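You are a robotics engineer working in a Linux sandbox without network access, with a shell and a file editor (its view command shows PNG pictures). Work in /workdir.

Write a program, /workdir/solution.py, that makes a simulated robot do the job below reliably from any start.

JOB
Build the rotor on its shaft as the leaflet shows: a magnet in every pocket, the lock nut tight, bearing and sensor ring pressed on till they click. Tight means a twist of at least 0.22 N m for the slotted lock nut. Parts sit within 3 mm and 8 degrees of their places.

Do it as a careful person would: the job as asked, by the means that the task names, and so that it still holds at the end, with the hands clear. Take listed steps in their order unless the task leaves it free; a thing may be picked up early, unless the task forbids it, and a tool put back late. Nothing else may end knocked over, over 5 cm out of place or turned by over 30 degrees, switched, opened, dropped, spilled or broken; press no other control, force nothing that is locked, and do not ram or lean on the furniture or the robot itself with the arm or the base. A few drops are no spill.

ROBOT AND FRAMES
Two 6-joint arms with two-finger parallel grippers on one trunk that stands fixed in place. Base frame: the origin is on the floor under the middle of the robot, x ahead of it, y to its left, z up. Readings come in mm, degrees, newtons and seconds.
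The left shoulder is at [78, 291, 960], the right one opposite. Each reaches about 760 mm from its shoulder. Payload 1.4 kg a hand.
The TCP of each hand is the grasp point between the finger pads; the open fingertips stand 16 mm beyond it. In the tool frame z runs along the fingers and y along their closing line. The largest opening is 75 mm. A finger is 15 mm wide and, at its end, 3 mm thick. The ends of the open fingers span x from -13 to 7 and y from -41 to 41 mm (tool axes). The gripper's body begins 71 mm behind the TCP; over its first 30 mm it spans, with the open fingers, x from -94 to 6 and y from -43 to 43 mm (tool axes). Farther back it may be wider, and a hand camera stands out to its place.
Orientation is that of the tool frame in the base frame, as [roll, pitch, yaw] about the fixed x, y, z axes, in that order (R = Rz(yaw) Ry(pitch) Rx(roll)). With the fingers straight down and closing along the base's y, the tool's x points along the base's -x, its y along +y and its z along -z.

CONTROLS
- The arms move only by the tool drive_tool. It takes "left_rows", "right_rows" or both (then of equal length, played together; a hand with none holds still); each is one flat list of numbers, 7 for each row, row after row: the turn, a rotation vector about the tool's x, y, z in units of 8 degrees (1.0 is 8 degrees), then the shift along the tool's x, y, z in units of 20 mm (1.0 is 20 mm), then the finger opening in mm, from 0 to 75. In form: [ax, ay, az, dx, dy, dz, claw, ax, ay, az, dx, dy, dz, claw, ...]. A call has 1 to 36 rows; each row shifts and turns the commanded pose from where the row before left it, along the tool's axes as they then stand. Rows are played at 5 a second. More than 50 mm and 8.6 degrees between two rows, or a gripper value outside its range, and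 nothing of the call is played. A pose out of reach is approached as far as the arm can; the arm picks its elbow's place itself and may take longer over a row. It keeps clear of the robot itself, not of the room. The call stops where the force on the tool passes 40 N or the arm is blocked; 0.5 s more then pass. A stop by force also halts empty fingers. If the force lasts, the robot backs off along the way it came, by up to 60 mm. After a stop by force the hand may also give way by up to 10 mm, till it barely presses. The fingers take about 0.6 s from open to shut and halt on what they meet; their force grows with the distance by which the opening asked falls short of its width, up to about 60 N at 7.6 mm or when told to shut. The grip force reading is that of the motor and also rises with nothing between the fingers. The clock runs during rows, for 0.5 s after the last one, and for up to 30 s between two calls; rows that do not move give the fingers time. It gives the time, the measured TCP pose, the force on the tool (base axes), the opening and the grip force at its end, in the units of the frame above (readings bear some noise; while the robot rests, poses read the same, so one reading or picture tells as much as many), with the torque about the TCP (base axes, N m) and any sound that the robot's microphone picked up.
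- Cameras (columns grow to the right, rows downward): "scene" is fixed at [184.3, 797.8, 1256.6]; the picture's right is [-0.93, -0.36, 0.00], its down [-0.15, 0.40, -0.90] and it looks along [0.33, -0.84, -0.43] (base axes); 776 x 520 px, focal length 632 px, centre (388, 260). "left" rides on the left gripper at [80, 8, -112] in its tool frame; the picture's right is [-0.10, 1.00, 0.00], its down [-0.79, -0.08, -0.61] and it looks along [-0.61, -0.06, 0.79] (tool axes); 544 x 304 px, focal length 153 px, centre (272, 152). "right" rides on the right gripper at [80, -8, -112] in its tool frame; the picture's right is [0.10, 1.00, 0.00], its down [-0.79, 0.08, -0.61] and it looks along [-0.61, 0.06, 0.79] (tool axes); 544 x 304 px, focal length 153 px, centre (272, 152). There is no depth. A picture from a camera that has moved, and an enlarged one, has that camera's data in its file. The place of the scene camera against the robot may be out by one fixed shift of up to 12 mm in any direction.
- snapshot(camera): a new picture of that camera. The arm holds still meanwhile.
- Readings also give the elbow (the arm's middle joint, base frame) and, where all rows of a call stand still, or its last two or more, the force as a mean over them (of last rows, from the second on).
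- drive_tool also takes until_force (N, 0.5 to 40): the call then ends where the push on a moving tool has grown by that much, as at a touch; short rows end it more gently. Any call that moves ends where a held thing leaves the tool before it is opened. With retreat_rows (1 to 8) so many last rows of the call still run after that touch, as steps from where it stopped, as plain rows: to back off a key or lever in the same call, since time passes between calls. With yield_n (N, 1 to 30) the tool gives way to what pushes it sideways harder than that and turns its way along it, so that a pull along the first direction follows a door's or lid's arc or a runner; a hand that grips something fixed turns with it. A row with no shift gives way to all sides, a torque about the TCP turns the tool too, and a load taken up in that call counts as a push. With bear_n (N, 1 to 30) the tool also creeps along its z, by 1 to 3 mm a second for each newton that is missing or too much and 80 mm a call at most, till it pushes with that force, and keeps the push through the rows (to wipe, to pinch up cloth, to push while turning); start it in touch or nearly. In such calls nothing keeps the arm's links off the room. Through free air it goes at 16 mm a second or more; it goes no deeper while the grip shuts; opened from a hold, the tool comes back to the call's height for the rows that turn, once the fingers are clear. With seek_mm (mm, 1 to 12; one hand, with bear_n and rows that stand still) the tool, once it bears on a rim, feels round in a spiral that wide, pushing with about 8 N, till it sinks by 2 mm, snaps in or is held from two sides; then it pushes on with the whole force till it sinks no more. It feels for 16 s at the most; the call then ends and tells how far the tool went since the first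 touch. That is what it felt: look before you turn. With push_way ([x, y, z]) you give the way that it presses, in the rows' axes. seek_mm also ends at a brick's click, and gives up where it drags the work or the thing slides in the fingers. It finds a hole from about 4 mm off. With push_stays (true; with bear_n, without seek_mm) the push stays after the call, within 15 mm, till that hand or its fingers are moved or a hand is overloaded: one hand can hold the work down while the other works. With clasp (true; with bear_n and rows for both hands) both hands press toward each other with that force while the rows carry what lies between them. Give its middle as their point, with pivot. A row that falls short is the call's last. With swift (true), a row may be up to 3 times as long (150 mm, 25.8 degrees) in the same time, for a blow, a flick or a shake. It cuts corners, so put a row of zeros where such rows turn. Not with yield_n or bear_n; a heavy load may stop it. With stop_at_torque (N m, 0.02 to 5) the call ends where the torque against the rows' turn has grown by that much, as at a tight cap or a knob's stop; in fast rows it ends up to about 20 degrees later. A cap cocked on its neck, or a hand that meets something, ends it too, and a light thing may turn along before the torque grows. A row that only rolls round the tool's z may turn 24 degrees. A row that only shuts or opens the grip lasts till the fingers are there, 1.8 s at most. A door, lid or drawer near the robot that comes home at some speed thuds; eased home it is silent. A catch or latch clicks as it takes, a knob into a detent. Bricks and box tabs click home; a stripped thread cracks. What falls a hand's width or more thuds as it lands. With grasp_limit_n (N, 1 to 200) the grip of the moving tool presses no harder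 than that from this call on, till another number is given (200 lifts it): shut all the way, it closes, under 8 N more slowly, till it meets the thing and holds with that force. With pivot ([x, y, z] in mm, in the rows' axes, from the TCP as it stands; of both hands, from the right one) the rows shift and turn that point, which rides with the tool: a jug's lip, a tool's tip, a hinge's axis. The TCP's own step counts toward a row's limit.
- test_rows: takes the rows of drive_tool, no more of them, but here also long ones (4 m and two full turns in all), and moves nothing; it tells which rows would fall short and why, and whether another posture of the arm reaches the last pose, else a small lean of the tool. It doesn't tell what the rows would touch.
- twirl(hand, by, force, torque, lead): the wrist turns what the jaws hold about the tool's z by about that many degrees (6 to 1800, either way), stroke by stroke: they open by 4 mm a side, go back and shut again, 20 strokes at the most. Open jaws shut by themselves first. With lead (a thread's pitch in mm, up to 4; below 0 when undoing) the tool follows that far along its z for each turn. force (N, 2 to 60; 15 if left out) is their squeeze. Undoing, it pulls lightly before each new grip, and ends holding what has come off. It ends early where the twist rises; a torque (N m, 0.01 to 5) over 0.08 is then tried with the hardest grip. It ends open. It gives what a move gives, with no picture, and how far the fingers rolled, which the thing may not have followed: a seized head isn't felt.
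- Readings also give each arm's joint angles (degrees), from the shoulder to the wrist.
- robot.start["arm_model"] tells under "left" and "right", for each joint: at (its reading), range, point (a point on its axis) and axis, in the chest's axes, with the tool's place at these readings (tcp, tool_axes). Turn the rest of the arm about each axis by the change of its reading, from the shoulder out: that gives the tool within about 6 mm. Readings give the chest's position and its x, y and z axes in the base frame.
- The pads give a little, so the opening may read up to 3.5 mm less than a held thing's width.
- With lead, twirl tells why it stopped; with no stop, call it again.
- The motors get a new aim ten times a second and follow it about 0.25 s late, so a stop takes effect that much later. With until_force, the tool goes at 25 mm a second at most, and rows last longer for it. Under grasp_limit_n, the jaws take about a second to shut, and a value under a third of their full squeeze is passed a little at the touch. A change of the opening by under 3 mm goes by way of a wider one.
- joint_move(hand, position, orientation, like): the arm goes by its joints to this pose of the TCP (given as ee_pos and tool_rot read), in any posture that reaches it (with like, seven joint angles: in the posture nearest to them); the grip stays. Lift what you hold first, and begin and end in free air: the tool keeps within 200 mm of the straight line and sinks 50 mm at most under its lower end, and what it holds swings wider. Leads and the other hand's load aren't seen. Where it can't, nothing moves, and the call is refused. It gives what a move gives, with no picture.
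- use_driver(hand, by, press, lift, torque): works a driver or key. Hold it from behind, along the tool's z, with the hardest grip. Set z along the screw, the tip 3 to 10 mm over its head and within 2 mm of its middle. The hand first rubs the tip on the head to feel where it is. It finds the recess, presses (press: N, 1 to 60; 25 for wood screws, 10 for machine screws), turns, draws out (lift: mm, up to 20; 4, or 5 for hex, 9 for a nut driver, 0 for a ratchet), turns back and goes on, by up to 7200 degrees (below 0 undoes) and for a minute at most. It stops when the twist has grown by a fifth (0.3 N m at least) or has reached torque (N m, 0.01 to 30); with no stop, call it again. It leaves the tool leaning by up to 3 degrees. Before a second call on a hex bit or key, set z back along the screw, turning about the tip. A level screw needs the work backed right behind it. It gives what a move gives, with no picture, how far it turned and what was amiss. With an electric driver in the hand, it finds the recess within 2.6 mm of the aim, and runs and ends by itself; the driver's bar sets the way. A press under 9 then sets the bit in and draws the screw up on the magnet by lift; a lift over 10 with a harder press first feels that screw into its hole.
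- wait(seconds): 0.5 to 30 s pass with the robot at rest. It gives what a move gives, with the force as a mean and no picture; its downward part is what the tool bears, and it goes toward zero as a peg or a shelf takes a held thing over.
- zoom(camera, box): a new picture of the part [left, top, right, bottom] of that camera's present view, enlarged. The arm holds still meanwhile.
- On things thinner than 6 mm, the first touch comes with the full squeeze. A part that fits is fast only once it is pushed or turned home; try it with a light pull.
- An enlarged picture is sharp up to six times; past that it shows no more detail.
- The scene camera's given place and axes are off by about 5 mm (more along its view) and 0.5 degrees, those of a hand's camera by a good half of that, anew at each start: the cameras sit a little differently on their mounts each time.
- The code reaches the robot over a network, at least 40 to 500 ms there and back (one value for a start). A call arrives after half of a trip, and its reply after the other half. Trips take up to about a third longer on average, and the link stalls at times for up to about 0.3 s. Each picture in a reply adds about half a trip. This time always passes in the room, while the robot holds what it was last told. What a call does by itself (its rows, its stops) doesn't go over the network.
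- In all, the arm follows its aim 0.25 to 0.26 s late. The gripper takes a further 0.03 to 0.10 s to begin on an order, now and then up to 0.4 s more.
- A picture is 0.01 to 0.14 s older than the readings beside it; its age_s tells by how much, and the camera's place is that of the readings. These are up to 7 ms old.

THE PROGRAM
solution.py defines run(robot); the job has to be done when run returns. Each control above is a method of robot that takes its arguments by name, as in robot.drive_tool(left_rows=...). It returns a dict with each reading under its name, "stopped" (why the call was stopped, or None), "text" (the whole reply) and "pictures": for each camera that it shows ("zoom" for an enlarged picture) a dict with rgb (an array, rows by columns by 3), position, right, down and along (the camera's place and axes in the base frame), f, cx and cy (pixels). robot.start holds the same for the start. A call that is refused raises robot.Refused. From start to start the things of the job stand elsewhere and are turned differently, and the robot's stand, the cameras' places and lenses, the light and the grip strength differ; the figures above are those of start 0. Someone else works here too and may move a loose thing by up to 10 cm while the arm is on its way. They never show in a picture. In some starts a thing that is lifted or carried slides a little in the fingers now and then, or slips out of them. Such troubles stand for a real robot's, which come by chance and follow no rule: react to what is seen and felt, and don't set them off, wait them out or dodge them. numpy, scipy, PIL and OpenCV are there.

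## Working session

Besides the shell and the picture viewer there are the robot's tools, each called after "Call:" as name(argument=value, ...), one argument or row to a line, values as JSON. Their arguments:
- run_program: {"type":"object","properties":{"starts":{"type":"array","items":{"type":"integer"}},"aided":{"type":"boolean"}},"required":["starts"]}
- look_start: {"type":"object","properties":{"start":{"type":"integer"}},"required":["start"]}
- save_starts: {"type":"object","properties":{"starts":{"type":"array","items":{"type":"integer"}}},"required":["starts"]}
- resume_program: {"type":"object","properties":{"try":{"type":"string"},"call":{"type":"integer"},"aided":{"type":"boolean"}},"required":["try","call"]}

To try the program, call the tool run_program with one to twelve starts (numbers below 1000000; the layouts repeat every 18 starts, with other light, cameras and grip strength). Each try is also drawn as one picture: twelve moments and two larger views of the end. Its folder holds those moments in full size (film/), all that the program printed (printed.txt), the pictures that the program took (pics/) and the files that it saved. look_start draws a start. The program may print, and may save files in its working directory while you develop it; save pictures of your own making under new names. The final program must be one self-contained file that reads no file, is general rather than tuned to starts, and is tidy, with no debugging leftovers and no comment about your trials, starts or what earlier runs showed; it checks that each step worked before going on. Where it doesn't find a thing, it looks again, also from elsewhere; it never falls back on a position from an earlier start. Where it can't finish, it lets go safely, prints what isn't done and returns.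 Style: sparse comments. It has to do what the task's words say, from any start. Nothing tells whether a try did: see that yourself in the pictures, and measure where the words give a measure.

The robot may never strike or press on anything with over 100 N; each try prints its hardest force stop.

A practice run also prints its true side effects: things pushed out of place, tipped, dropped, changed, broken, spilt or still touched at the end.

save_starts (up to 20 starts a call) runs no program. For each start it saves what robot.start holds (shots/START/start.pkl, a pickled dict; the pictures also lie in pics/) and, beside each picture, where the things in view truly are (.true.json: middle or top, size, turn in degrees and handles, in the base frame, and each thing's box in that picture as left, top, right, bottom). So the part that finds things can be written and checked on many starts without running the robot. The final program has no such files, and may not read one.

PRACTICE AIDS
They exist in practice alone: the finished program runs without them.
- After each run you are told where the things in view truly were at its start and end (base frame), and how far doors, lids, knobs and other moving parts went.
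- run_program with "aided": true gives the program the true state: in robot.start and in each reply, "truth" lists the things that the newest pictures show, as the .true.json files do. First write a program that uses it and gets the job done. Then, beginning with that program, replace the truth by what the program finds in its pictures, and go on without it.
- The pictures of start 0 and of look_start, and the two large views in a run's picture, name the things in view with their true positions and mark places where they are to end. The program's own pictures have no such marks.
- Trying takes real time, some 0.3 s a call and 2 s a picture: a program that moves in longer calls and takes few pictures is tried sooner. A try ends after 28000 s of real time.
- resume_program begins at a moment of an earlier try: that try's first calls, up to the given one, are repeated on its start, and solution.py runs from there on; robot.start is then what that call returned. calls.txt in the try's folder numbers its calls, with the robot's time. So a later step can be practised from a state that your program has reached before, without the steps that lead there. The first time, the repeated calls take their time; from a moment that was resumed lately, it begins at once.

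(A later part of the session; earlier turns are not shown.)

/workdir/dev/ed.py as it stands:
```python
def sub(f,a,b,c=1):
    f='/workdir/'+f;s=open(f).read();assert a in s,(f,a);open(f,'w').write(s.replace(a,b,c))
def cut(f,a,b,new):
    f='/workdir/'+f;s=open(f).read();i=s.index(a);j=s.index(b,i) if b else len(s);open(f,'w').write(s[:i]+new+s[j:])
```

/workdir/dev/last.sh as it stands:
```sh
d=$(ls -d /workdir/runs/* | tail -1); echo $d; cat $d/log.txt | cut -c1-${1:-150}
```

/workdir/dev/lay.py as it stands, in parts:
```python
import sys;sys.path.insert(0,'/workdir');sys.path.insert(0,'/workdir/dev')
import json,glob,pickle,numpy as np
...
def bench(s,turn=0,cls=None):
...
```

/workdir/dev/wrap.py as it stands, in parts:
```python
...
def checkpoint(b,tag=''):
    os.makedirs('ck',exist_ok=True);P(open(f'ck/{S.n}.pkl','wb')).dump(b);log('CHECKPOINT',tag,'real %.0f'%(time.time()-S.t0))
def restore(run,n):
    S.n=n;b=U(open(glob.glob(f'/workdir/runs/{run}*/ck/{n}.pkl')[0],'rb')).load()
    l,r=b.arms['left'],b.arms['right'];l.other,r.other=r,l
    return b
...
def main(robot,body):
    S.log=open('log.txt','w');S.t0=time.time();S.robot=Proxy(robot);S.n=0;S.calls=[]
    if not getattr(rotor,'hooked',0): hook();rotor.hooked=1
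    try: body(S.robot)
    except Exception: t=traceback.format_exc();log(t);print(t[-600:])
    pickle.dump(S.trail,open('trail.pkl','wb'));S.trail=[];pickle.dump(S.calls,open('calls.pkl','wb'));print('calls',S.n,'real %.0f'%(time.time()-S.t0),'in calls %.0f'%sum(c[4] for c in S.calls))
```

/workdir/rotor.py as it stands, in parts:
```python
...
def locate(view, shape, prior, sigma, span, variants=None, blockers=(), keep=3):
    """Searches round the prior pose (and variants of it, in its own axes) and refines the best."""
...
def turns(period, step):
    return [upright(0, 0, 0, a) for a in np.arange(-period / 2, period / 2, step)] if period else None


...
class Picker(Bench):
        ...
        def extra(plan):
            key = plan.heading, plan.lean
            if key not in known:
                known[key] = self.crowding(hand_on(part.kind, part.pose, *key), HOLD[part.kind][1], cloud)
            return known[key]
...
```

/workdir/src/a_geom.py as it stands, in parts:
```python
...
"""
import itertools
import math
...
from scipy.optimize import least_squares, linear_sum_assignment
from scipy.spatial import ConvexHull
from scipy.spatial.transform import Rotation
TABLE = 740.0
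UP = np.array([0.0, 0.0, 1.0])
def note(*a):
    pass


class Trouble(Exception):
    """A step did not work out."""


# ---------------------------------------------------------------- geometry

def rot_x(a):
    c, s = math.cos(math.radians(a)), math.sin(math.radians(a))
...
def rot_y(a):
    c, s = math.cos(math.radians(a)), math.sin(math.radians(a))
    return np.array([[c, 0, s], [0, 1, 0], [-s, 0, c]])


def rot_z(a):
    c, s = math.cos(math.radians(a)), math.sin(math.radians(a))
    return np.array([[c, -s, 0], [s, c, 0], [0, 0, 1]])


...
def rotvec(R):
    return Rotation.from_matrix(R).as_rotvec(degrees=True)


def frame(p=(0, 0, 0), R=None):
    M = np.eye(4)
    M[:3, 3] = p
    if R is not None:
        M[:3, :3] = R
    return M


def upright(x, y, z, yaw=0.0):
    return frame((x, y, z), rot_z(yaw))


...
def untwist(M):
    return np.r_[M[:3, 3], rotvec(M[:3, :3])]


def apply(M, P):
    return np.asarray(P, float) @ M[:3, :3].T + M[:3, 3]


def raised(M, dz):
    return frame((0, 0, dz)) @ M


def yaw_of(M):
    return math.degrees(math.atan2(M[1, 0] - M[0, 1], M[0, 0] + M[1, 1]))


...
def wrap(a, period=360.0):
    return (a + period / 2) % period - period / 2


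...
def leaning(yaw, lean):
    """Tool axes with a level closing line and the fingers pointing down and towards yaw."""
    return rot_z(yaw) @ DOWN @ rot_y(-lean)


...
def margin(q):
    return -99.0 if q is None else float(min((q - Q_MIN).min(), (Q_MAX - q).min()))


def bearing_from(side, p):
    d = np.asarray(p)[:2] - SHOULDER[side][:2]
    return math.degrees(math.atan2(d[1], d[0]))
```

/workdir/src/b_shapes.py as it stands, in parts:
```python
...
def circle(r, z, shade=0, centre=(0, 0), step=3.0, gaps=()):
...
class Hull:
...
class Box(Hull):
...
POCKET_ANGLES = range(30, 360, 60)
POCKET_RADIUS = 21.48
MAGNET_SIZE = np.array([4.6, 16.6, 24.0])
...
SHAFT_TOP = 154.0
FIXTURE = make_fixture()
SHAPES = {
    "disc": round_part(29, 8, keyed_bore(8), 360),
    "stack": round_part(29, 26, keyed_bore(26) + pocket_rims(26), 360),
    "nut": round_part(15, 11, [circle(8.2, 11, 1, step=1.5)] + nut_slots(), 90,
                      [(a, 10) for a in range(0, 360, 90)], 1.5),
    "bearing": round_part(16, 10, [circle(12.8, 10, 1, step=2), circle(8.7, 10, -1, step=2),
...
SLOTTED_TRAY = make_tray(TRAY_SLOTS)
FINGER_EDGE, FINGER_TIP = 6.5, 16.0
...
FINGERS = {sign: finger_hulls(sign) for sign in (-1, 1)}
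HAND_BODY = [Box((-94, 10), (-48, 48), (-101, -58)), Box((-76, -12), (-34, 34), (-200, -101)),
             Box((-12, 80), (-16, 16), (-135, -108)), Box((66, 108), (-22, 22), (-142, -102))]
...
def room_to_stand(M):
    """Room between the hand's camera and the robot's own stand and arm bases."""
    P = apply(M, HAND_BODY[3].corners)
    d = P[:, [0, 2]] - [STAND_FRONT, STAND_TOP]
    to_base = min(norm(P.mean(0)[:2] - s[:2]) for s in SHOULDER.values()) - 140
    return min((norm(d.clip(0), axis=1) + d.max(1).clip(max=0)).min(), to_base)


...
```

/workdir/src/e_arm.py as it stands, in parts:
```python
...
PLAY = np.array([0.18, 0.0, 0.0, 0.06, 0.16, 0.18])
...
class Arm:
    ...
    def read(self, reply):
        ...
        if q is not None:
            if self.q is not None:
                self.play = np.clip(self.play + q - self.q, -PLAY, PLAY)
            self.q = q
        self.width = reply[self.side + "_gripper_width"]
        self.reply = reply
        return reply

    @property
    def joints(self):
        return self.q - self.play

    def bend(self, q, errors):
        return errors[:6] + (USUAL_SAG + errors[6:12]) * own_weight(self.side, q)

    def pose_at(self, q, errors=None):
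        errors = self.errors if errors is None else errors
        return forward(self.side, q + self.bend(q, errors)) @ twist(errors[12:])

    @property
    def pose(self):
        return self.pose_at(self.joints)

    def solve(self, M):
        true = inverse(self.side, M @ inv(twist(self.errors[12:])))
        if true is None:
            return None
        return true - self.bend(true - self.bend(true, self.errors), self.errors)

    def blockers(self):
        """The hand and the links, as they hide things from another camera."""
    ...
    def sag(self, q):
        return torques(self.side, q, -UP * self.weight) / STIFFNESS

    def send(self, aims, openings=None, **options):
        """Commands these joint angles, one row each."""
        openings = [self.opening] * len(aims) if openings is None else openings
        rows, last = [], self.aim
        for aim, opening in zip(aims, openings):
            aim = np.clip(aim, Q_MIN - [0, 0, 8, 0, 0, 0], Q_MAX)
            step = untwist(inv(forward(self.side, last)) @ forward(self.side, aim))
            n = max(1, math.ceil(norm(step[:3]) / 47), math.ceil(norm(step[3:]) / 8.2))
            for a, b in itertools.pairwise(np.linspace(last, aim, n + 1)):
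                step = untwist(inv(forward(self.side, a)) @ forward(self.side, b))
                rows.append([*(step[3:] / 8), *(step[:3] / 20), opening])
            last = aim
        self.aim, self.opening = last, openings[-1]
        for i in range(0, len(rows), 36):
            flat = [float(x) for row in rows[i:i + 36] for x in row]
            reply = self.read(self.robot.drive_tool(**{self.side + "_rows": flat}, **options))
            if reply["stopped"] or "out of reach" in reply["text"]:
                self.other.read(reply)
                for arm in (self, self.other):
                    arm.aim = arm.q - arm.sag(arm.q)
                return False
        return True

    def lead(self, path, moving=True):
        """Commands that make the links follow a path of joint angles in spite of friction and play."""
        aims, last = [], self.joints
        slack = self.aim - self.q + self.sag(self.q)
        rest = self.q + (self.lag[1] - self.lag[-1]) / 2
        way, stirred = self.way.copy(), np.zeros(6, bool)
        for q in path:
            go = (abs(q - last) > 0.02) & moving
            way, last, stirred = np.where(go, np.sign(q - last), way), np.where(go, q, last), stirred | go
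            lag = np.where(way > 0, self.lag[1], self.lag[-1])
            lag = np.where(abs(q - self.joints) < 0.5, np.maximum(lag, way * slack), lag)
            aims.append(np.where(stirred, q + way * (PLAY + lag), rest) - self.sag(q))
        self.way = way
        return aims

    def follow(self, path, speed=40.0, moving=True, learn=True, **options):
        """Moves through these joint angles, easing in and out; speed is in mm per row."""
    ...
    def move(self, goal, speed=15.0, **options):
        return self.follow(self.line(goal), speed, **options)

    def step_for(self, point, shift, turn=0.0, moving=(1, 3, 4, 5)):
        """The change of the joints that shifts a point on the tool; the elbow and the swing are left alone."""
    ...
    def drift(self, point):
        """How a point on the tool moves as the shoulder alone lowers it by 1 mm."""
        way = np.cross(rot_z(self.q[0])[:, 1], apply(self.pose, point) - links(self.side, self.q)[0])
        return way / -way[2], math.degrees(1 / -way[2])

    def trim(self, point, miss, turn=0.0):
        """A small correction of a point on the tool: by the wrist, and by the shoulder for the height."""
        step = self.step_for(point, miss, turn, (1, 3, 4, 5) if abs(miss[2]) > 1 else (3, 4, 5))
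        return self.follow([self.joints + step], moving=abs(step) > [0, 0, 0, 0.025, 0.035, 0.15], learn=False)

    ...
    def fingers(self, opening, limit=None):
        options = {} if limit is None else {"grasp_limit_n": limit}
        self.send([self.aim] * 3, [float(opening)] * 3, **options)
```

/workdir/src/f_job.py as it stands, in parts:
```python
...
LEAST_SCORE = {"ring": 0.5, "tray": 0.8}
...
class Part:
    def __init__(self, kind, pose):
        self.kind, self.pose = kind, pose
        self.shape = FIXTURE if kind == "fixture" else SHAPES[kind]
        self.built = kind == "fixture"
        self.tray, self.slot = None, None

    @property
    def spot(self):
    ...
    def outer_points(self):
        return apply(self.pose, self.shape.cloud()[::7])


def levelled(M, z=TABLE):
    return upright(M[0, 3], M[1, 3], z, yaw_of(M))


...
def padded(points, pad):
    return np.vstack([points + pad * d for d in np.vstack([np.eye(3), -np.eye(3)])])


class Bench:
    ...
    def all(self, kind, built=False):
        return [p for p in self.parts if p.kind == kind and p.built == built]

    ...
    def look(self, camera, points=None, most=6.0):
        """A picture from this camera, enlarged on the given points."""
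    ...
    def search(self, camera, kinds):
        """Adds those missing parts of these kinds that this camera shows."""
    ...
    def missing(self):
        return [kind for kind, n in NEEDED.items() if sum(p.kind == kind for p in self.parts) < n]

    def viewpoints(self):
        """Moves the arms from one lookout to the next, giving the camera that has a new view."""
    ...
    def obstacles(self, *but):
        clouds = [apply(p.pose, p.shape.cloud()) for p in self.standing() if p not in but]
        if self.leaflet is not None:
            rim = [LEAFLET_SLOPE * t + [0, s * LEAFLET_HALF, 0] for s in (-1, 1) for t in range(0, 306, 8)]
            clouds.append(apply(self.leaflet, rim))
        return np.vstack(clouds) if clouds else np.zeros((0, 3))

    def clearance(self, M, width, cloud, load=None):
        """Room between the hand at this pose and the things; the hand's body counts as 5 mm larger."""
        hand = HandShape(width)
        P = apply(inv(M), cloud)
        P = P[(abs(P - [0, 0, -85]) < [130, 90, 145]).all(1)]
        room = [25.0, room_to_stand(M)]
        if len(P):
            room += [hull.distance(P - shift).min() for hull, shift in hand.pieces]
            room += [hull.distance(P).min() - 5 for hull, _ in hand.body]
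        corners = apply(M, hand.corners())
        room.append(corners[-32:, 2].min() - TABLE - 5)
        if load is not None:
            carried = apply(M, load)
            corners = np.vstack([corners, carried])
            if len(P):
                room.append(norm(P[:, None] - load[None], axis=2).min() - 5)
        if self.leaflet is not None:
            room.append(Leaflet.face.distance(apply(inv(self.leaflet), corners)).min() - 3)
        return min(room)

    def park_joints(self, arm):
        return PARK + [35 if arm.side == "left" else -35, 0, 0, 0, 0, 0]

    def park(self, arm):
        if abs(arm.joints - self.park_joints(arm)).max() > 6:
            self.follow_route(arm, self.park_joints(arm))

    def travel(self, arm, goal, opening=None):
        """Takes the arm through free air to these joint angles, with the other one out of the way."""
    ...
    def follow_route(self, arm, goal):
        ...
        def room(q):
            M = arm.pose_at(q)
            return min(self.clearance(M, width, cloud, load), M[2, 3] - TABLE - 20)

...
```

View /workdir/v/a.png

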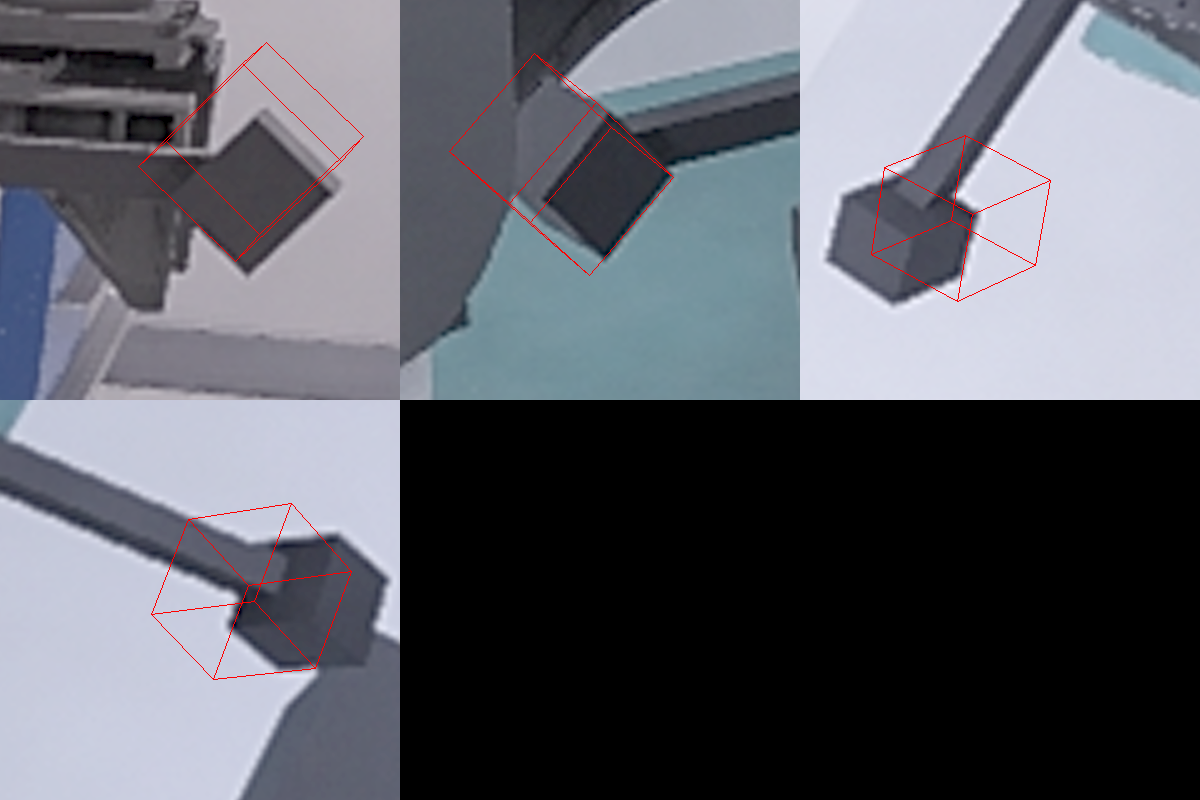

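```bash
cd /workdir; python3 - <<'E'
import sys;sys.path.insert(0,'dev')
from ed import *
sub('src/a_geom.py','import itertools','import collections\nimport itertools')
sub('src/a_geom.py','''    """A step did not work out."""
''','''    """A step did not work out."""


class Dropped(Trouble):
    """A part left the fingers."""
''')
cut('src/b_shapes.py','HAND_BODY = ','MOUNT =','''CAMERA_BLOCK = apply(frame((80, 0, -111.3), rot_y(-37.5)), Box((-11, 11), (-21, 21), (-24, 0)).corners)
HAND_BODY = [Box((-94, 10), (-48, 48), (-101, -58)), Box((-76, -12), (-34, 34), (-200, -101)),
             Box((-12, 80), (-14, 14), (-128, -114)), Hull(CAMERA_BLOCK)]
''')
sub('src/b_shapes.py','P = apply(M, HAND_BODY[3].corners)','P = apply(M, CAMERA_BLOCK)')
sub('src/b_shapes.py','d.max(1).clip(max=0)).min(), to_base)','d.max(1).clip(max=0)).min() - 8, to_base)')
sub('src/f_job.py','corners[-32:, 2].min() - TABLE - 5','corners[-32:, 2].min() - TABLE - 2')
sub('src/f_job.py','M[2, 3] - TABLE - 20','M[2, 3] - TABLE - 35')
sub('src/e_arm.py','''            if reply["stopped"] or "out of reach" in reply["text"]:
                self.other.read(reply)
                for arm in (self, self.other):
                    arm.aim = arm.q - arm.sag(arm.q)
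                return False
        return True
''','''            stopped = reply["stopped"] or "out of reach" in reply["text"]
            if stopped:
                self.other.read(reply)
                for arm in (self, self.other):
                    arm.aim = arm.q - arm.sag(arm.q)
            if self.held and (self.width < 0.8 or "left the tool" in reply["text"]):
                raise Dropped(f"a {self.held.kind} slipped out of the {self.side} hand")
            if stopped:
                return False
        return True

    def rest(self):
        """The command under which friction holds the arm where it is, with no push."""
        return self.q + (self.lag[1] - self.lag[-1]) / 2 - self.sag(self.q)
''')
sub('src/e_arm.py','''        rest = self.q + (self.lag[1] - self.lag[-1]) / 2
''','')
sub('src/e_arm.py','np.where(stirred, q + way * (PLAY + lag), rest) - self.sag(q))','np.where(stirred, q + way * (PLAY + lag) - self.sag(q), self.rest()))')
sub('src/e_arm.py','''    def solve(self, M):''','''    @property
    def facing(self):
        """The held part's foot in the tool's axes, with its x along the hand's heading."""
        return self.grip @ upright(0, 0, 0, math.degrees(math.atan2(-self.grip[1, 0], self.grip[1, 1])))

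    def solve(self, M):''')
sub('src/e_arm.py','''    def trim(self''','''    def lower(self, point, by):
        shoulder = np.eye(6)[1]
        self.follow([self.joints + shoulder * self.drift(point)[1] * by], 3, shoulder > 0, learn=False)

    def trim(self''')
E
cat > src/g_pick.py <<'E'
# ---------------------------------------------------------------- picking up and setting down

# height and setback place the fingertips' corner on the part
Grip = collections.namedtuple("Grip", "width opening height setback squeeze weight")
Way = collections.namedtuple("Way", "cost arm lean grip heading")
Plan = collections.namedtuple("Plan", "cost pick put stage")

GRIPS = {"disc": Grip(58.0, 75, 1.8, 2.0, 40, 1.5), "stack": Grip(58.0, 75, 14.0, 2.0, 60, 3.6),
         "nut": Grip(30.0, 44, 3.2, 3.0, 60, 0.4), "bearing": Grip(32.0, 46, 2.5, 3.0, 60, 0.4),
         "ring": Grip(34.0, 48, 2.5, 3.0, 60, 0.1), "magnet": Grip(16.6, 27, 14.5, 1.2, 60, 0.1)}
FACE_GRIP = Grip(4.6, 16, 14.5, 4.0, 60, 0.1)
GRIP_ANGLES = {"disc": (10, 360), "stack": (10, 360), "magnet": (90, 180)}  # step and period
LEANS = range(5, 56, 5)
HOVER = 50.0
RELAY_COST = 14.0
FINGER_CORNER = np.array([FINGER_EDGE, 0, FINGER_TIP])


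def hand_on(grip, lean):
    """The tool's pose on an upright part whose x is along the hand's heading."""
    R = leaning(0, lean)
    return frame([-grip.setback, 0, grip.height] - R @ FINGER_CORNER, R)


def facing(pose, way):
    return upright(*pose[:3, 3], way.heading)


def hand_at(pose, way):
    return facing(pose, way) @ hand_on(way.grip, way.lean)


def squared(grip):
    """The grip once the pads have pressed the part's sides square to them."""
    up = grip[:3, 2] * [1, 0, 1] / norm(grip[[0, 2], 2])
    R = np.array([np.cross([0, 1, 0], up), [0, 1, 0], up]).T
    return frame(grip[:3, 3], R @ rot_z(90 * round(yaw_of(frame(R=R.T @ grip[:3, :3])) / 90)))


def paired(ways_out, ways_in, weight=2.0):
    """The cheapest pair of ways that hold the part alike, or None."""
    plans = [Plan(ways_out[k].cost + weight * ways_in[k].cost, ways_out[k], ways_in[k], None)
             for k in ways_out if k in ways_in]
    return min(plans, key=lambda p: p.cost, default=None)


class Picker(Bench):

    def strain(self, arm, M, heading, rise):
        """How awkward this tool pose is, up to rise mm above it; infinite if out of reach."""
        aside = wrap(heading - bearing_from(arm.side, M[:3, 3]))
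        spare = -1 if abs(aside) > 115 else min(margin(arm.solve(raised(M, dz))) for dz in (0, rise))
        if spare < 3 or room_to_stand(M) < 3:
            return math.inf
        return (aside / 55) ** 2 + max(0.0, 10 - spare) ** 2 / 15

    def crowding(self, M, width, cloud, least):
        room = min(self.clearance(raised(M, dz), width, cloud) for dz in (0, 12, 30))
        return math.inf if room < least else max(0.0, least + 7 - room) ** 2 / 12

    def ways(self, kind, pose, cloud, rise=HOVER, stance=None, known=None):
        """The best way to hold a part at this pose, for each arm, lean and angle between hand and part.

        stance(facing, grip) gives the part's pose, the fingers' opening and the least room, if not the usual ones.
        """
        step, period = GRIP_ANGLES.get(kind, (10, 10))
        best, known = {}, {} if known is None else known
        for angle, lean in itertools.product(range(0, 360, step), LEANS):
            grip = FACE_GRIP if kind == "magnet" and angle % 180 else GRIPS[kind]
            heading = yaw_of(pose) + angle
            name = grip, round(heading) % 360, lean
            if name not in known:
                at = upright(*pose[:3, 3], heading)
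                at, width, least = stance(at, grip) if stance else (at, grip.opening, 1.0)
                M = at @ hand_on(grip, lean)
                costs = np.array([self.strain(arm, M, heading, rise) for arm in self.arms.values()])
                if costs.min() < math.inf:
                    costs += self.crowding(M, width, cloud, least) + (max(0, lean - 30) / 14) ** 2
                known[name] = costs
            for arm, cost in zip(self.arms.values(), known[name]):
                key = arm, lean, angle % period
                if cost < (best[key].cost if key in best else math.inf):
                    best[key] = Way(cost, arm, lean, grip, heading)
        return best

    def ways_out(self, part):
        return self.ways(part.kind, part.pose, self.obstacles(part))

    def free_spots(self, part):
        """Clear places on the table, some within reach of both arms."""
        spots = np.array(list(itertools.product(range(330, 560, 15), range(-450, 451, 15))), float)
        room = cKDTree(self.obstacles(part)[:, :2]).query(spots)[0]
        wanted = 35 + GRIPS[part.kind].opening / 2
        anchors = [(400, y) for y in (0, 110, -110, 280, -280)]
        return [spots[np.argmin(norm(spots - a, axis=1) + 20 * (wanted - room).clip(0))] for a in anchors]

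    def plan(self, part, ways_in):
        """How to hold the part for its goal: at once, or after setting it down elsewhere."""
        ways_out = self.ways_out(part)
        best = paired(ways_out, ways_in)
        if best and best.cost < RELAY_COST + 2 * min(way.cost for way in ways_in.values()):
            return best
        cloud = self.obstacles(part)
        for spot in self.free_spots(part):
            known = {}
            for yaw in range(0, GRIP_ANGLES.get(part.kind, (10, 10))[1], 10):
                stage = upright(*spot, TABLE, yaw)
                ways = self.ways(part.kind, stage, cloud, known=known)
                first, second = paired(ways_out, ways, 1), paired(ways, ways_in)
                cost = first.cost + second.cost + RELAY_COST if first and second else math.inf
                if cost < (best.cost if best else math.inf):
                    best = Plan(cost, first.pick, first.put, stage)
        if best is None:
            raise Trouble(f"a {part.kind} lies where no hand can take it")
        return best

    def sight_tray(self, arm, tray, span):
        view = self.look(arm.side, padded(tray.outer_points(), span))
        sigma = [span, span, 3, 0.7, 0.7, span / 2]
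        fit = locate(view, SLOTTED_TRAY, tray.pose, sigma, span, turns(12, 4) if span > 8 else None, self.blockers(tray))
        if fit.score < 0.6 or fit.count < 50:
            return False
        self.move_tray(tray, fit.pose)
        return True

    def move_tray(self, tray, pose):
        tray.pose = pose
        for magnet in self.parts:
            if magnet.tray is tray:
                magnet.pose = pose @ magnet.slot

    def sight(self, arm, part, span=14.0):
        """Measures a part on the table from this hand."""
        if part.tray:
            return self.sight_tray(arm, part.tray, span)
        view = self.look(arm.side, padded(part.outer_points(), span + 4), 5)
        variants = turns(part.shape.symmetry, 6) if span > 8 else None
        fit = locate(view, part.shape, part.pose, [span, span, 1.5, 0.5, 0.5, 4], span, variants, self.blockers(part), 6)
        if fit.score < LEAST_SCORE.get(part.kind, 0.62) - 0.07 or fit.count < 40:
            return False
        part.pose = levelled(fit.pose, fit.pose[2, 3])
        return True

    def find_again(self, part, arm):
        """Searches for a part that is not where it was, first from where the hand is."""
        self.parts.remove(part)
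        for camera in itertools.chain([arm.side], self.viewpoints()):
            self.search(camera, [part.kind])
            if part.kind not in self.missing():
                part.pose = self.parts.pop().pose
                break
        else:
            raise Trouble(f"a {part.kind} was not found again")
        self.parts.append(part)

    def fetch(self, part, ways_in):
        """Gets a part into a hand so that it suits one of the ways to put it in; gives that way."""
        for _ in range(8):
            plan, planned = self.plan(part, ways_in), part.pose
            way, arm = plan.pick, plan.pick.arm
            note("PLAN", part.kind, plan.cost, arm.side, way.lean, way.grip.width, way.heading, plan.put.heading,
                 plan.stage is not None and plan.stage[:2, 3])
            self.travel(arm, arm.solve(raised(hand_at(planned, way), HOVER)), way.grip.opening)
            if not self.sight(arm, part):
                self.find_again(part, arm)
                continue
            turn = wrap(yaw_of(part.pose) - yaw_of(planned)) if part.kind in GRIP_ANGLES else 0
            if abs(turn) > 6 or norm(part.spot - planned[:2, 3]) > 10:
                continue
            if self.grab(part, way._replace(heading=way.heading + turn)):
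                if plan.stage is None:
                    return plan.put
                self.set_down(plan.stage, plan.put)
        raise Trouble(f"a {part.kind} could not be picked up")

    def steer(self, arm, goal, point, within):
        """Brings the tool to the goal, judged at a point in the tool's axes, mostly with the wrist alone."""
        for _ in range(4):
            miss = apply(goal, point) - apply(arm.pose, point)
            turn = rotvec(goal[:3, :3] @ arm.pose[:3, :3].T)
            if norm(miss[:2]) < within and abs(miss[2]) < max(within, 0.8) and norm(turn) < 2:
                return
            if norm(miss[:2]) > 4 or abs(miss[2]) > 4 or norm(turn) > 2:
                arm.move(goal, 8)
            else:
                arm.trim(point, miss, turn[2])

    def grab(self, part, way):
        """From above the part, closes the fingers on it and lifts it; tells whether it is held."""
        arm, grip = way.arm, way.grip
        arm.move(raised(hand_at(part.pose, way), part.shape.height - grip.height + 5))
        if not part.tray and not self.sight(arm, part, 6):
            return False
        goal = hand_at(part.pose, way)
        arm.move(raised(goal, 1.5), 8)
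        self.steer(arm, goal, FINGER_CORNER, 1.2)
        arm.fingers(0, grip.squeeze)
        note("width", arm.width)
        if not max(0.8, grip.width - 5) < arm.width < grip.width + 1.5:
            arm.fingers(grip.opening)
            arm.move(raised(goal, HOVER))
            return False
        if part.tray and way.lean <= 35:
            self.sight(arm, part, 5)
        arm.held, arm.grip, arm.weight = part, inv(arm.pose) @ part.pose, grip.weight
        if part.kind == "magnet":
            part.tray, arm.grip = None, squared(arm.grip)
        arm.grip[1, 3] = 0
        arm.move(raised(goal, 35))
        self.check_hold(arm, span=6)
        return True

    def check_hold(self, arm, view=None, span=2.5):
        """Measures how the held part sits in the fingers."""
        part = arm.held
        part.pose = arm.pose @ arm.grip
        view = view or self.look(arm.side, padded(part.outer_points(), 10), 5)
        if part.kind == "magnet":
            return self.check_slide(arm, view)
        sigma = [span, span, span, 1.5, 1.5, 0.1 if part.kind == "disc" else 1.5]
        fit = locate(view, part.shape, part.pose, sigma, span, None, self.blockers(part))
        if fit.score < 0.5:
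            return False
        part.pose, arm.grip = fit.pose, inv(arm.pose) @ fit.pose
        return True

    def check_slide(self, arm, view):
        """A magnet's mirror faces tell little more than how far it has slid along its length."""
        magnet = arm.held
        slides = [frame((0, 0, dz)) for dz in (0, -2, -4, -6, -8, 2)]
        fit = locate(view, magnet.shape, magnet.pose, [0.3, 0.3, 1.5, 0.3, 0.3, 0.3], 1, slides, self.blockers(magnet), 6)
        slide = (inv(magnet.pose) @ fit.pose)[2, 3]
        if fit.score > 0.5 and abs(slide) > 1.5:
            arm.grip = arm.grip @ frame((0, 0, slide))
        return fit.score > 0.5

    def set_down(self, stage, way):
        arm = way.arm
        self.travel(arm, arm.solve(raised(facing(stage, way), 30) @ inv(arm.facing)))
        self.check_hold(arm, span=6)
        arm.move(raised(facing(stage, way), 3) @ inv(arm.facing), 8)
        for _ in range(3):
            height = (arm.pose @ arm.grip)[2, 3] - TABLE
            if height > -0.3:
                arm.lower(arm.grip[:3, 3], height + 1.5)
        part = self.let_go(arm, way.grip.opening)
        part.pose = levelled(part.pose)
        arm.move(raised(arm.pose, 35))

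    def let_go(self, arm, opening):
        part, part.pose = arm.held, arm.pose @ arm.grip
        arm.held, arm.weight = None, 0.0
        arm.send([arm.rest()] * 5, [0.0] * 2 + [float(opening)] * 3)
        return part


E
sed -i 's/from scipy.spatial import ConvexHull/from scipy.spatial import ConvexHull, cKDTree/' src/a_geom.py
cat > src/h_build.py <<'E'
# ---------------------------------------------------------------- discs and stacks

COLLAR = 50.5
SHOULDERS = [(SHAFT_TOP, 3.5), (142.0, 2.4), (131.0, 1.2), (116.0, 0.55)]  # height, and play of a bore over it


def charged(ways, extra):
    return {key: way._replace(cost=way.cost + extra(way)) for key, way in ways.items()}


class Builder(Picker):

    def built(self):
        return [p for p in self.parts if p.built]

    def top(self):
        """Height above the table at which the next part will sit."""
        return COLLAR + sum(p.shape.height for p in self.built() if p.kind in ("disc", "stack"))

    def drop(self, way):
        """How far above its seat a part must be let go for the hand to clear the shaft's end."""
        room = 72 / math.cos(math.radians(way.lean)) + way.grip.height - 3
        return max(0.0, SHAFT_TOP - self.top() - room)

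    def ways_onto_shaft(self, kind):
        seat = self.fixture.pose @ frame((0, 0, self.top()))
        ways = self.ways(kind, seat, self.obstacles(*self.built()), SHAFT_TOP + 16 - self.top())
        return charged(ways, lambda way: (min(0, way.lean - 25) / 20) ** 2 + (self.drop(way) / 17) ** 2)

    def see_shaft(self, arm):
        """The fixture's pose as this hand sees it now, with the held part measured in the same picture."""
        arm.held.pose = arm.pose @ arm.grip
        base = apply(self.fixture.pose, circle(48, 14, step=20)[:, :3])
        view = self.look(arm.side, padded(np.vstack([base, arm.held.outer_points()]), 5))
        if not self.check_hold(arm, view, 6):
            raise Trouble("lost sight of held")
        fit = locate(view, FIXTURE, self.fixture.pose, [3, 3, 2, 0.4, 0.4, 0.5], 6, None, self.blockers(self.fixture))
        return fit.pose

    def add_keyed(self, kind):
        ways_in = self.ways_onto_shaft(kind)
        plans = {p: paired(self.ways_out(p), ways_in) for p in self.all(kind)}
        part = min(plans, key=lambda p: plans[p].cost if plans[p] else math.inf)
        way = self.fetch(part, ways_in)
        self.slide_on(way)

    def slide_on(self, way):
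        arm, part = way.arm, way.arm.held
        self.travel(arm, arm.solve(self.fixture.pose @ frame((0, 0, SHAFT_TOP + 16)) @ inv(arm.grip)))
        twists = iter([0, -4, 4, -8, 8, -12, 12])
        for _ in range(30):
            F = self.see_shaft(arm)
            at = inv(F) @ part.pose
            height, off = at[2, 3], norm(at[:2, 3])
            note("at", untwist(at))
            if height < 109:
                break
            stops = [z for z, play in SHOULDERS if z < height + 1 and off + 0.05 * (height - z) > play]
            if stops:
                self.steer(arm, F @ frame((0, 0, stops[0] + 2.5)) @ inv(arm.grip), arm.grip[:3, 3], 0.3)
            else:
                arm.move(F @ upright(0, 0, max(103, self.top() - 3), next(twists)) @ inv(arm.grip), 4)
        arm.move(F @ upright(0, 0, self.top() + self.drop(way), yaw_of(at)) @ inv(arm.grip), 8)
        self.let_go(arm, 75)
        part.pose, part.built = self.fixture.pose @ frame((0, 0, self.top())), True
        arm.move(raised(arm.pose, 25))
        view = self.look(arm.side, padded(part.outer_points(), 10))
        locate(view, part.shape, part.pose, [2, 2, 2, 0.4, 0.4, 2], 6, None, self.blockers(part))


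E
cat > src/i_magnets.py <<'E'
# ---------------------------------------------------------------- magnets

TIPPED = rot_y(8)  # a magnet enters with its leading edge lowest
ENTRY_AIMS = [(-3.2, 0), (-3.2, 0), (-3.6, 0.5), (-3.6, -0.5), (-2.2, 0), (-4.4, 0), (-3.2, 1.0), (-3.2, -1.0)]


def leading_edge(grip):
    return np.array([(MAGNET_SIZE[:2].sum() - grip.width) / 2, 0.0, 0.0])


def tipped_at(mouth, grip, x, y=0.0):
    return mouth @ frame(leading_edge(grip) + [x, y, 0], TIPPED) @ frame(-leading_edge(grip))


def mouth_of(stack_pose, k):
    return stack_pose @ upright(0, 0, SHAPES["stack"].height, POCKET_ANGLES[k]) @ frame((POCKET_RADIUS, 0, 0))


class MagnetFitter(Builder):

    def ways_into_pocket(self, mouth):
        def stance(at, grip):
            return tipped_at(raised(at, -6), grip, -0.5), grip.width + (4 if grip is FACE_GRIP else 0), -0.6

        ways = self.ways("magnet", mouth, self.obstacles(), 30, stance)
        return charged(ways, lambda way: (min(0, way.lean - 25) / 20) ** 2)

    def next_magnet(self, stack, pockets):
        """The magnet and pocket to do next, such that the later ones are left with suitable magnets too."""
        mouths = [mouth_of(stack.pose, k) for k in pockets]
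        if self.all("stack"):
            mouths += [raised(mouth_of(stack.pose, k), stack.shape.height) for k in range(6)]
        magnets = self.all("magnet")
        ways_out, ways_in = [self.ways_out(m) for m in magnets], [self.ways_into_pocket(m) for m in mouths]
        plans = [[paired(out, into) for out in ways_out] for into in ways_in]
        costs = np.array([[plan.cost if plan else 60 for plan in row] for row in plans])
        pairs = [(i, j) for i, j in zip(*linear_sum_assignment(costs)) if i < len(pockets)]
        i, j = min(pairs, key=lambda p: costs[p] + (20 if plans[p[0]][p[1]] and self.parked(plans[p[0]][p[1]].pick.arm) else 0))
        return magnets[j], pockets[i], ways_in[i]

    def add_magnet(self):
        stack = self.all("stack", True)[-1]
        magnet, k, ways_in = self.next_magnet(stack, stack.empty)
        way = self.fetch(magnet, ways_in)
        self.insert(way, facing(mouth_of(stack.pose, k), way))
        magnet.pose, magnet.built = raised(mouth_of(stack.pose, k), -stack.shape.height), True
        stack.empty.remove(k)
        view = self.look(way.arm.side, padded(stack.outer_points(), 8))
        locate(view, stack.shape, stack.pose, [5, 5, 5, 0.5, 0.5, 2], 6, None, self.blockers(stack))

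    def see_pocket(self, arm, mouth):
        """The pocket's mouth as this hand sees it now."""
        stack, magnet = self.all("stack", True)[-1], arm.held
        magnet.pose = arm.pose @ arm.grip
        view = self.look(arm.side, padded(np.vstack([magnet.outer_points(), stack.outer_points()]), 3))
        fit = locate(view, stack.shape, stack.pose, [5, 5, 5, 0.5, 0.5, 2], 6, None, self.blockers(stack))
        return fit.pose @ inv(stack.pose) @ mouth

    def insert(self, way, mouth):
        arm = way.arm
        self.travel(arm, arm.solve(raised(tipped_at(mouth, way.grip, -3), 22) @ inv(arm.facing)))
        self.check_hold(arm)
        seen = self.see_pocket(arm, mouth)
        for aim in ENTRY_AIMS:
            seen = self.enter(way, mouth, seen, aim)
            depth = -apply(inv(seen) @ arm.pose @ arm.facing, leading_edge(way.grip))[2]
            note(" seen", untwist(inv(seen) @ arm.pose @ arm.facing))
            if depth > 3:
                break
            arm.follow([arm.joints + arm.step_for(arm.grip[:3, 3], UP * (4 + depth))], 4)
        else:
            raise Trouble("a magnet does not go into its pocket")
        self.let_go(arm, way.grip.width + 6)
        arm.move(raised(arm.pose, 28))

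    def enter(self, way, mouth, seen, aim):
        """Lands the held magnet's leading edge in the pocket and drags it in; gives the mouth as last seen."""
        arm = way.arm
        edge = apply(arm.facing, leading_edge(way.grip))

        def at():
            return apply(inv(seen) @ arm.pose, edge) - leading_edge(way.grip)

        def above(height):
            return frame(-arm.drift(edge)[0] * height) @ tipped_at(seen, way.grip, *aim) @ inv(arm.facing)

        arm.move(above(7), 8)
        seen = self.see_pocket(arm, mouth)
        note(" hover", at())
        for _ in range(5):
            height = at()[2]
            miss = apply(above(np.clip(height, 2.5, 8)), edge) - apply(arm.pose, edge)
            turn = -yaw_of(inv(seen) @ arm.pose @ arm.facing)
            if (abs(miss @ seen[:3, :2]) < [1.5, 0.5]).all() and abs(turn) < 1.5 and height > 0.7:
                break
            arm.trim(edge, miss, turn)
            note(" trim", at())
        arm.lower(edge, at()[2] + 2.5)
        x, y, z = at()
        note(" touch", at())
        steps = [arm.step_for(edge, seen[:3, :3] @ [0.5 - x, -y, depth - z]) for depth in (min(z, 0) - 3, -11)]
        arm.follow(arm.joints + steps, 2, abs(steps[-1]) > 0.01, learn=False)
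        note(" drag", at())
        return self.see_pocket(arm, mouth)


E
python3 - <<'E'
import sys;sys.path.insert(0,'/workdir/dev')
from ed import *
sub('src/f_job.py','''        self.tray, self.slot = None, None
''','''        self.tray, self.slot = None, None
        self.empty = list(range(6)) if kind == "stack" else []
''')
sub('src/f_job.py','''    def park(self, arm):
        if abs(arm.joints - self.park_joints(arm)).max() > 6:''','''    def parked(self, arm):
        return abs(arm.joints - self.park_joints(arm)).max() < 6

    def park(self, arm):
        if not self.parked(arm):''')
E
sh dev/build.sh
cat > dev/f1.py <<'E'
from lay import *
import time
def say(p): return '--' if p is None else '%s%d%s%s:%.0f'%(p.pick.arm.side[0],p.pick.lean,'B' if p.pick.grip is FACE_GRIP else '','*' if p.stage is not None else '',p.cost)
def pl(b,p,w):
    try: return say(b.plan(p,w))
    except Trouble: return '--'
for s in map(int,sys.argv[2:]):
    b=bench(s,int(sys.argv[1]));t0=time.time();o=[]
    for kind in('disc','stack','stack','disc'):
        w=b.ways_onto_shaft(kind);P={p:paired(b.ways_out(p),w) for p in b.all(kind)};p=min(P,key=lambda p:P[p].cost if P[p] else 1e9)
        o.append(kind[0].upper()+pl(b,p,w));p.pose=b.fixture.pose@frame((0,0,b.top()));p.built=True
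        while p.empty and b.all('magnet'):
            m,k,w=b.next_magnet(p,p.empty);o.append(pl(b,m,w));b.parts.remove(m);p.empty.remove(k)
    print(s,' '.join(o),'%.0fs'%(time.time()-t0),flush=True)
E
cd dev; (python3 f1.py -90 0 2 4 6 8 10 12 14 16 > /tmp/a.txt & python3 f1.py -90 1 3 5 7 9 11 13 15 17 > /tmp/b.txt; wait); cat /tmp/a.txt /tmp/b.txt | sort -n
```

```text
0 Dl35:3 Sr35:1 l15:1 l15:2 r35:6 l15:6 r40B:6 l40:6 Sl25:5 l25:1 l30B:1 l30B:1 l25:2 l35:3 r40B:3 Dl25:5 17s
1 Dr35:6 Sr30:0 r30:3 r30:4 l30:5 r45:6 r30:6 l45:7 Sl25:4 r30:1 l30B:1 r30:1 r30B:1 r30B:2 l30B:3 Dl25:4 17s
3 Dl40:4 Sr35:0 l15:2 l20:2 l15:6 l45:6 r35:6 l45:6 Sl25:0 l25:1 l30B:1 l30B:2 l25:2 l35:3 l30B:3 Dl25:3 17s
5 Dl50:9 Sr30:3 r40B:6 r35:6 r45:6 r30:7 r40B:7 r45B:8 Sr50*:21 r35B:1 r35B:1 r35B:3 r35:3 r40:3 r40:4 Dr30*:16 16s
7 Dr35:4 Sr30:2 r30:4 r30:4 l45:5 l45:7 r30:7 r40B:8 Sl35:3 r30B:1 r30B:2 r35:2 r35:3 l40:4 l40B:4 Dl35*:17 19s
9 Dl35:5 Sl25:0 l20:2 l20:2 r30:6 l45:6 l40B:6 r40:6 Sl25:8 l30B:2 l30:2 l25:2 r35B:2 l35B:2 r35:4 Dr10*:16 25s
11 Dl40:4 Sl30:1 l15:2 l15:2 l15:5 l40:6 r35:6 r40B:6 Sl30:1 l30B:1 l25:1 l25:1 l30B:1 l35:3 l30B:3 Dr5*:17 23s
13 Dl35:6 Sr30:1 r45:6 r35:6 l40B:6 l45:6 r40:8 l40:8 Sl45:6 l35B:2 l35B:2 l35:3 r35B:3 r35:4 l40:4 Dr35:4 13s
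15 Dl40:3 Sr30:1 r30:3 l30:3 l30:4 l45:5 l40:6 l40B:6 Sl25:2 r30B:1 r30B:1 l30B:1 r30:1 r30:1 l30B:3 Dr35:1 21s
17 Dr40:2 Sr30:2 l45:5 r35:6 l45:6 l40B:7 l40B:8 r40B:9 Sl45*:19 r35:3 r35B:3 r35:3 r40:3 l40:4 l45B:6 Dl30*:17 17sTraceback (most recent call last):
  File "/workdir/dev/f1.py", line 13, in <module>
    m,k,w=b.next_magnet(p,p.empty);o.append(pl(b,m,w));b.parts.remove(m);p.empty.remove(k)
          ~~~~~~~~~~~~~^^^^^^^^^^^
  File "/workdir/rotor.py", line 1557, in next_magnet
    i, j = min(pairs, key=lambda p: costs[p] + (20 if plans[p[0]][p[1]] and self.parked(plans[p[0]][p[1]].pick.arm) else 0))
           ~~~^^^^^^^^^^^^^^^^^^^^^^^^^^^^^^^^^^^^^^^^^^^^^^^^^^^^^^^^^^^^^^^^^^^^^^^^^^^^^^^^^^^^^^^^^^^^^^^^^^^^^^^^^^^^^^
ValueError: min() iterable argument is empty
```

```bash
cd /workdir/dev; (python3 f1.py -90 4 6 8 10 > /tmp/a.txt & python3 f1.py -90 12 14 16 > /tmp/b.txt; wait); cat /tmp/a.txt /tmp/b.txt | sort -n
cd ..; cat > solution.py <<'E'
import sys;sys.path.insert(0,'/workdir/dev')
from wrap import *
from rotor import *
import rotor as R
def body(robot):
    b=restore('014',157);b.__class__=MagnetFitter
    for p in b.parts: p.empty=list(range(6)) if p.kind=='stack' else []
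    for i in range(6):
        b.add_magnet();checkpoint(b)
def run(robot): main(robot,body)
E
```

```text
4 Dr40:3 Sl30*:17 l35:6 l45:6 l40B:6 l40B:6 l45:7 l35:7 Sl25*:16 l30B:1 l30B:2 l35:3 l35:3 r40B:3 l35:4 Dl35:8 23s
6 Dr40:4 Sr40:7 l45:5 l45:6 r30:6 r40:8 r40:8 l40:8 Sr5*:16 r35B:2 r35B:3 r35:3 l35B:3 l35:3 l40:4 Dr45:6 16s
8 Dr40:4 Sr30:1 r20:1 r15:3 r15:3 r45:5 l40:5 r40B:7 Sl40:5 r25:0 r30B:2 r30B:2 r35B:2 r35B:2 r35:2 Dl45:6 24s
10 Dl40:2 Sl35:2 r30:4 r30:4 l45:5 l40:6 r30:7 r40B:8 Sr30*:16 r30B:1 r30B:1 r35:2 r35:2 r35:3 r35:4 Dr40:3 21s
12 Dr30*:19 Sl40:2 l45:6 l45:6 l40:7 l45B:7 l40B:8 l40:9 Sl30*:19 l40:3 l35:3 l35B:3 l35:4 l35B:4 l45:6 Dr40*:17 23s
14 Dl35:5 Sl30:3 l25:2 l20:3 l15:5 l40B:6 l45:6 l40B:7 Sl30:6 l25:1 l30B:1 l30B:1 l30B:2 l30B:3 l35:3 Dr35*:15 20s
16 Dl35:4 Sr35:1 l45:6 r45:6 r30:6 l40B:7 r40:8 l40:8 Sl35:4 l35B:2 l35B:2 r35B:2 r35B:3 l35:3 l40:4 D-- 18s
```

Call:
resume_program(
  try="014_start0",
  call=157,
)

```text
start 0: the program ran to its end; ended at 487 s after 162 calls; force stops 0; side effects: none; picture: runs/028_start0/film.png
truly, at the start (base frame, mm): balance disc middle [587.0, 90.0, 744.0], turned -92.0 degrees; lamination stack middle [512.0, 292.0, 753.0], turned 83.0 degrees; magnet blank middle [313.0, 284.0, 756.0], turned -18.0 degrees; magnet blank middle [299.0, 238.0, 756.0], turned -18.0 degrees; magnet blank middle [284.0, 192.0, 756.0], turned -18.0 degrees; magnet blank middle [359.0, 269.0, 756.0], turned -18.0 degrees; magnet blank middle [344.0, 224.0, 756.0], turned -18.0 degrees; magnet blank middle [330.0, 178.0, 756.0], turned -18.0 degrees; lamination stack middle [427.0, -228.0, 753.0], turned -92.0 degrees; magnet blank middle [412.0, -28.0, 756.0], turned 7.0 degrees; magnet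 blank middle [418.0, -75.0, 756.0], turned 7.0 degrees; magnet blank middle [424.0, -123.0, 756.0], turned 7.0 degrees; magnet blank middle [460.0, -22.0, 756.0], turned 7.0 degrees; magnet blank middle [465.0, -69.0, 756.0], turned 7.0 degrees; magnet blank middle [471.0, -117.0, 756.0], turned 7.0 degrees; balance disc middle [301.0, -160.0, 744.0], turned 87.0 degrees
truly, at the end (base frame, mm): balance disc middle [480.0, 100.0, 795.0], turned -87.0 degrees; lamination stack middle [512.0, 292.0, 753.0], turned 83.0 degrees; magnet blank middle [491.0, 118.0, 813.0], turned 58.0 degrees; magnet blank middle [470.0, 119.0, 813.0], turned -62.0 degrees; magnet blank middle [285.0, 192.0, 756.0], turned -17.0 degrees; magnet blank middle [359.0, 269.0, 756.0], turned -17.0 degrees; magnet blank middle [345.0, 224.0, 756.0], turned -17.0 degrees; lamination stack middle [480.0, 100.0, 812.0], turned -91.0 degrees; magnet blank middle [491.0, 82.0, 813.0], turned -61.0 degrees; magnet blank middle [416.0, -71.0, 756.0], turned 7.0 degrees; magnet blank middle [422.0, -118.0, 756.0], turned 7.0 degrees; magnet blank middle [459.0, 101.0, 813.0], turned -1.0 degrees; magnet blank middle [464.0, -65.0, 756.0], turned 7.0 degrees; magnet blank middle [469.0, 82.0, 813.0], turned 59.0 degrees; balance disc middle [301.0, -160.0, 744.0], turned 87.0 degrees; slotted lock nut middle [733.0, -74.0, 745.0], turned 62.0 degrees
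calls 319 real 357 in calls 337
```

```bash
cd /workdir; sh dev/last.sh | grep -v ' mv \|fit st\| trim'
```

```text
/workdir/runs/028_start0
[157] PLAN magnet 5.881424028533655 right 35 16.6 7.700526935394207 60.571971490548634 False
[159]   fit SLOTTED_TRAY 0.95 199 [-0.46 -1.56 -1.65 -0.4   0.38 -0.3 ]
[162] width 15.9
[163]   fit SLOTTED_TRAY 0.93 127 [ 0.87  1.42  0.57  0.12 -0.12 -0.31]
[165]   fit magnet 0.68 100 [ 1.58  0.18 -0.59  0.89 -1.09 -0.27]
[167]   fit magnet 0.64 99 [ 1.51  0.63 -0.45  0.7  -0.89  0.19]
[170]  hover [-0.6 -0.6  5.9]
[171]  touch [-2.12 -0.13 -0.74]
[172]  drag [-0.18 -0.59 -1.28]
[173]  seen [-0.85 -0.53 -0.37  0.1   7.81 -0.26]
[176]  hover [-2.92 -0.21  4.08]
[177]  touch [-3.21 -0.16 -0.72]
[178]  drag [-1.77  0.04 -6.82]
[179]  seen [-1.73  0.03 -5.33  0.61  8.92  0.22]
[182] CHECKPOINT  real 57
[182] PLAN magnet 6.022022814299452 right 40 4.6 72.23402396701307 390.57197149054866 False
[184]   fit SLOTTED_TRAY 0.86 218 [-3.05 -1.81  4.15  0.13  0.19  0.53]
[191] width 3.7
[193]   fit magnet 0.70 69 [ 0.53  0.37  2.19  0.01 -0.39 -0.17]
[195]   fit magnet 0.68 69 [-0.09  0.1   0.86 -0.07  0.78  2.  ]
[198]  hover [ 1.5   1.37 10.24]
[200]  touch [-3.1  -0.16  1.98]
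[201]  drag [-1.87 -0.43 -7.28]
[202]  seen [-2.47 -0.32 -5.96 -0.58  8.73  0.4 ]
[205] CHECKPOINT  real 108
[205] PLAN magnet 1.4048802883546 left 15 16.6 -17.23731976577412 0.5719714905486631 False
[208]   fit SLOTTED_TRAY 0.95 194 [ 2.95 -3.07 -2.81 -0.19 -0.04  0.48]
[212] width 15.7
[213]   fit SLOTTED_TRAY 0.97 154 [ 1.4  -0.46  0.91 -0.09 -0.14 -0.01]
[215]   fit magnet 0.82 85 [ 1.16 -0.19 -0.5  -0.97 -1.77  0.6 ]
[217]   fit magnet 0.78 50 [-0.07 -0.21 -0.41 -0.81  0.68  0.41]
[220]  hover [-5.34  1.19  2.26]
[224]  touch [-1.92 -0.3  -0.59]
[225]  drag [-0.73  0.36 -6.66]
[226]  seen [-1.03  0.44 -6.1   0.52  7.92 -0.06]
[229] CHECKPOINT  real 166
[229] PLAN magnet 2.239598076809168 left 15 16.6 7.088740738439657 -59.428028509451345 False
[231]   fit SLOTTED_TRAY 0.94 151 [ 2.59 -1.48  1.99  0.45  0.15  0.39]
[238] width 15.8
[239]   fit SLOTTED_TRAY 0.90 184 [-1.15 -0.27  1.61 -0.22 -0.19 -0.56]
[241]   fit magnet 0.79 88 [ 1.27 -0.12 -0.58 -0.38 -1.6  -0.07]
[243]   fit magnet 0.72 38 [-0.02  0.04 -0.22 -0.19 -0.19 -0.  ]
[246]  hover [-1.64  2.3  11.61]
[248]  touch [-2.24  1.08 -0.46]
[249]  drag [ 0.4   0.94 -7.41]
[250]  seen [-0.8   0.41 -7.19 -0.94  7.61  0.5 ]
[253] CHECKPOINT  real 217
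[253] PLAN magnet 5.863836282323447 left 10 16.6 -16.770420934542493 60.57197149054867 False
[255]   fit SLOTTED_TRAY 0.92 219 [-1.13  1.28 -1.57  0.33  0.16 -0.1 ]
[259] width 15.8
[260]   fit SLOTTED_TRAY 0.92 156 [ 1.57  0.5   0.8   0.21 -0.16  0.33]
[262]   fit magnet 0.90 90 [ 1.34  0.2  -1.14 -0.05 -1.86  0.22]
[264]   fit magnet 0.82 54 [-0.57  0.15  0.07 -0.24 -0.3   0.33]
[267]  hover [-2.88 -3.24 11.43]
[273]  touch [-2.91 -0.88  1.53]
[274]  drag [-1.97 -1.56 -0.69]
[275]  seen [-2.88 -0.77  0.08  0.27  7.56 -0.08]
[278]  hover [-3.14 -1.34  5.23]
[279]  touch [-3.28 -0.71  3.15]
[280]  drag [-1.79 -0.72 -0.72]
[281]  seen [-2.42 -0.02  0.09  0.78  7.63  0.06]
[284]  hover [-3.18 -1.1   3.14]
[290]  touch [-3.8   1.36  0.46]
[291]  drag [-0.19 -1.12 -4.99]
[292]  seen [-0.43 -0.33 -3.01  0.52  7.16  0.28]
[295] CHECKPOINT  real 308
[295] PLAN magnet 6.197176187044203 left 40 16.6 6.914494746317066 0.5719714905486626 False
[297]   fit SLOTTED_TRAY 0.90 218 [-0.25  2.64 -1.16  0.1   0.3   0.24]
[304] width 16.0
[306]   fit magnet 0.80 98 [ 1.49 -0.28 -0.54  0.16 -0.92  0.01]
[308]   fit magnet 0.58 97 [ 1.75 -0.22 -0.63  0.13 -0.62  0.01]
[311]  hover [-1.25  0.29  7.65]
[314]  touch [-2.72 -0.17 -0.38]
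[315]  drag [-0.06 -0.21 -7.63]
[316]  seen [-0.76  0.34 -7.37  0.57  7.71  0.05]
[319] CHECKPOINT  real 357
```

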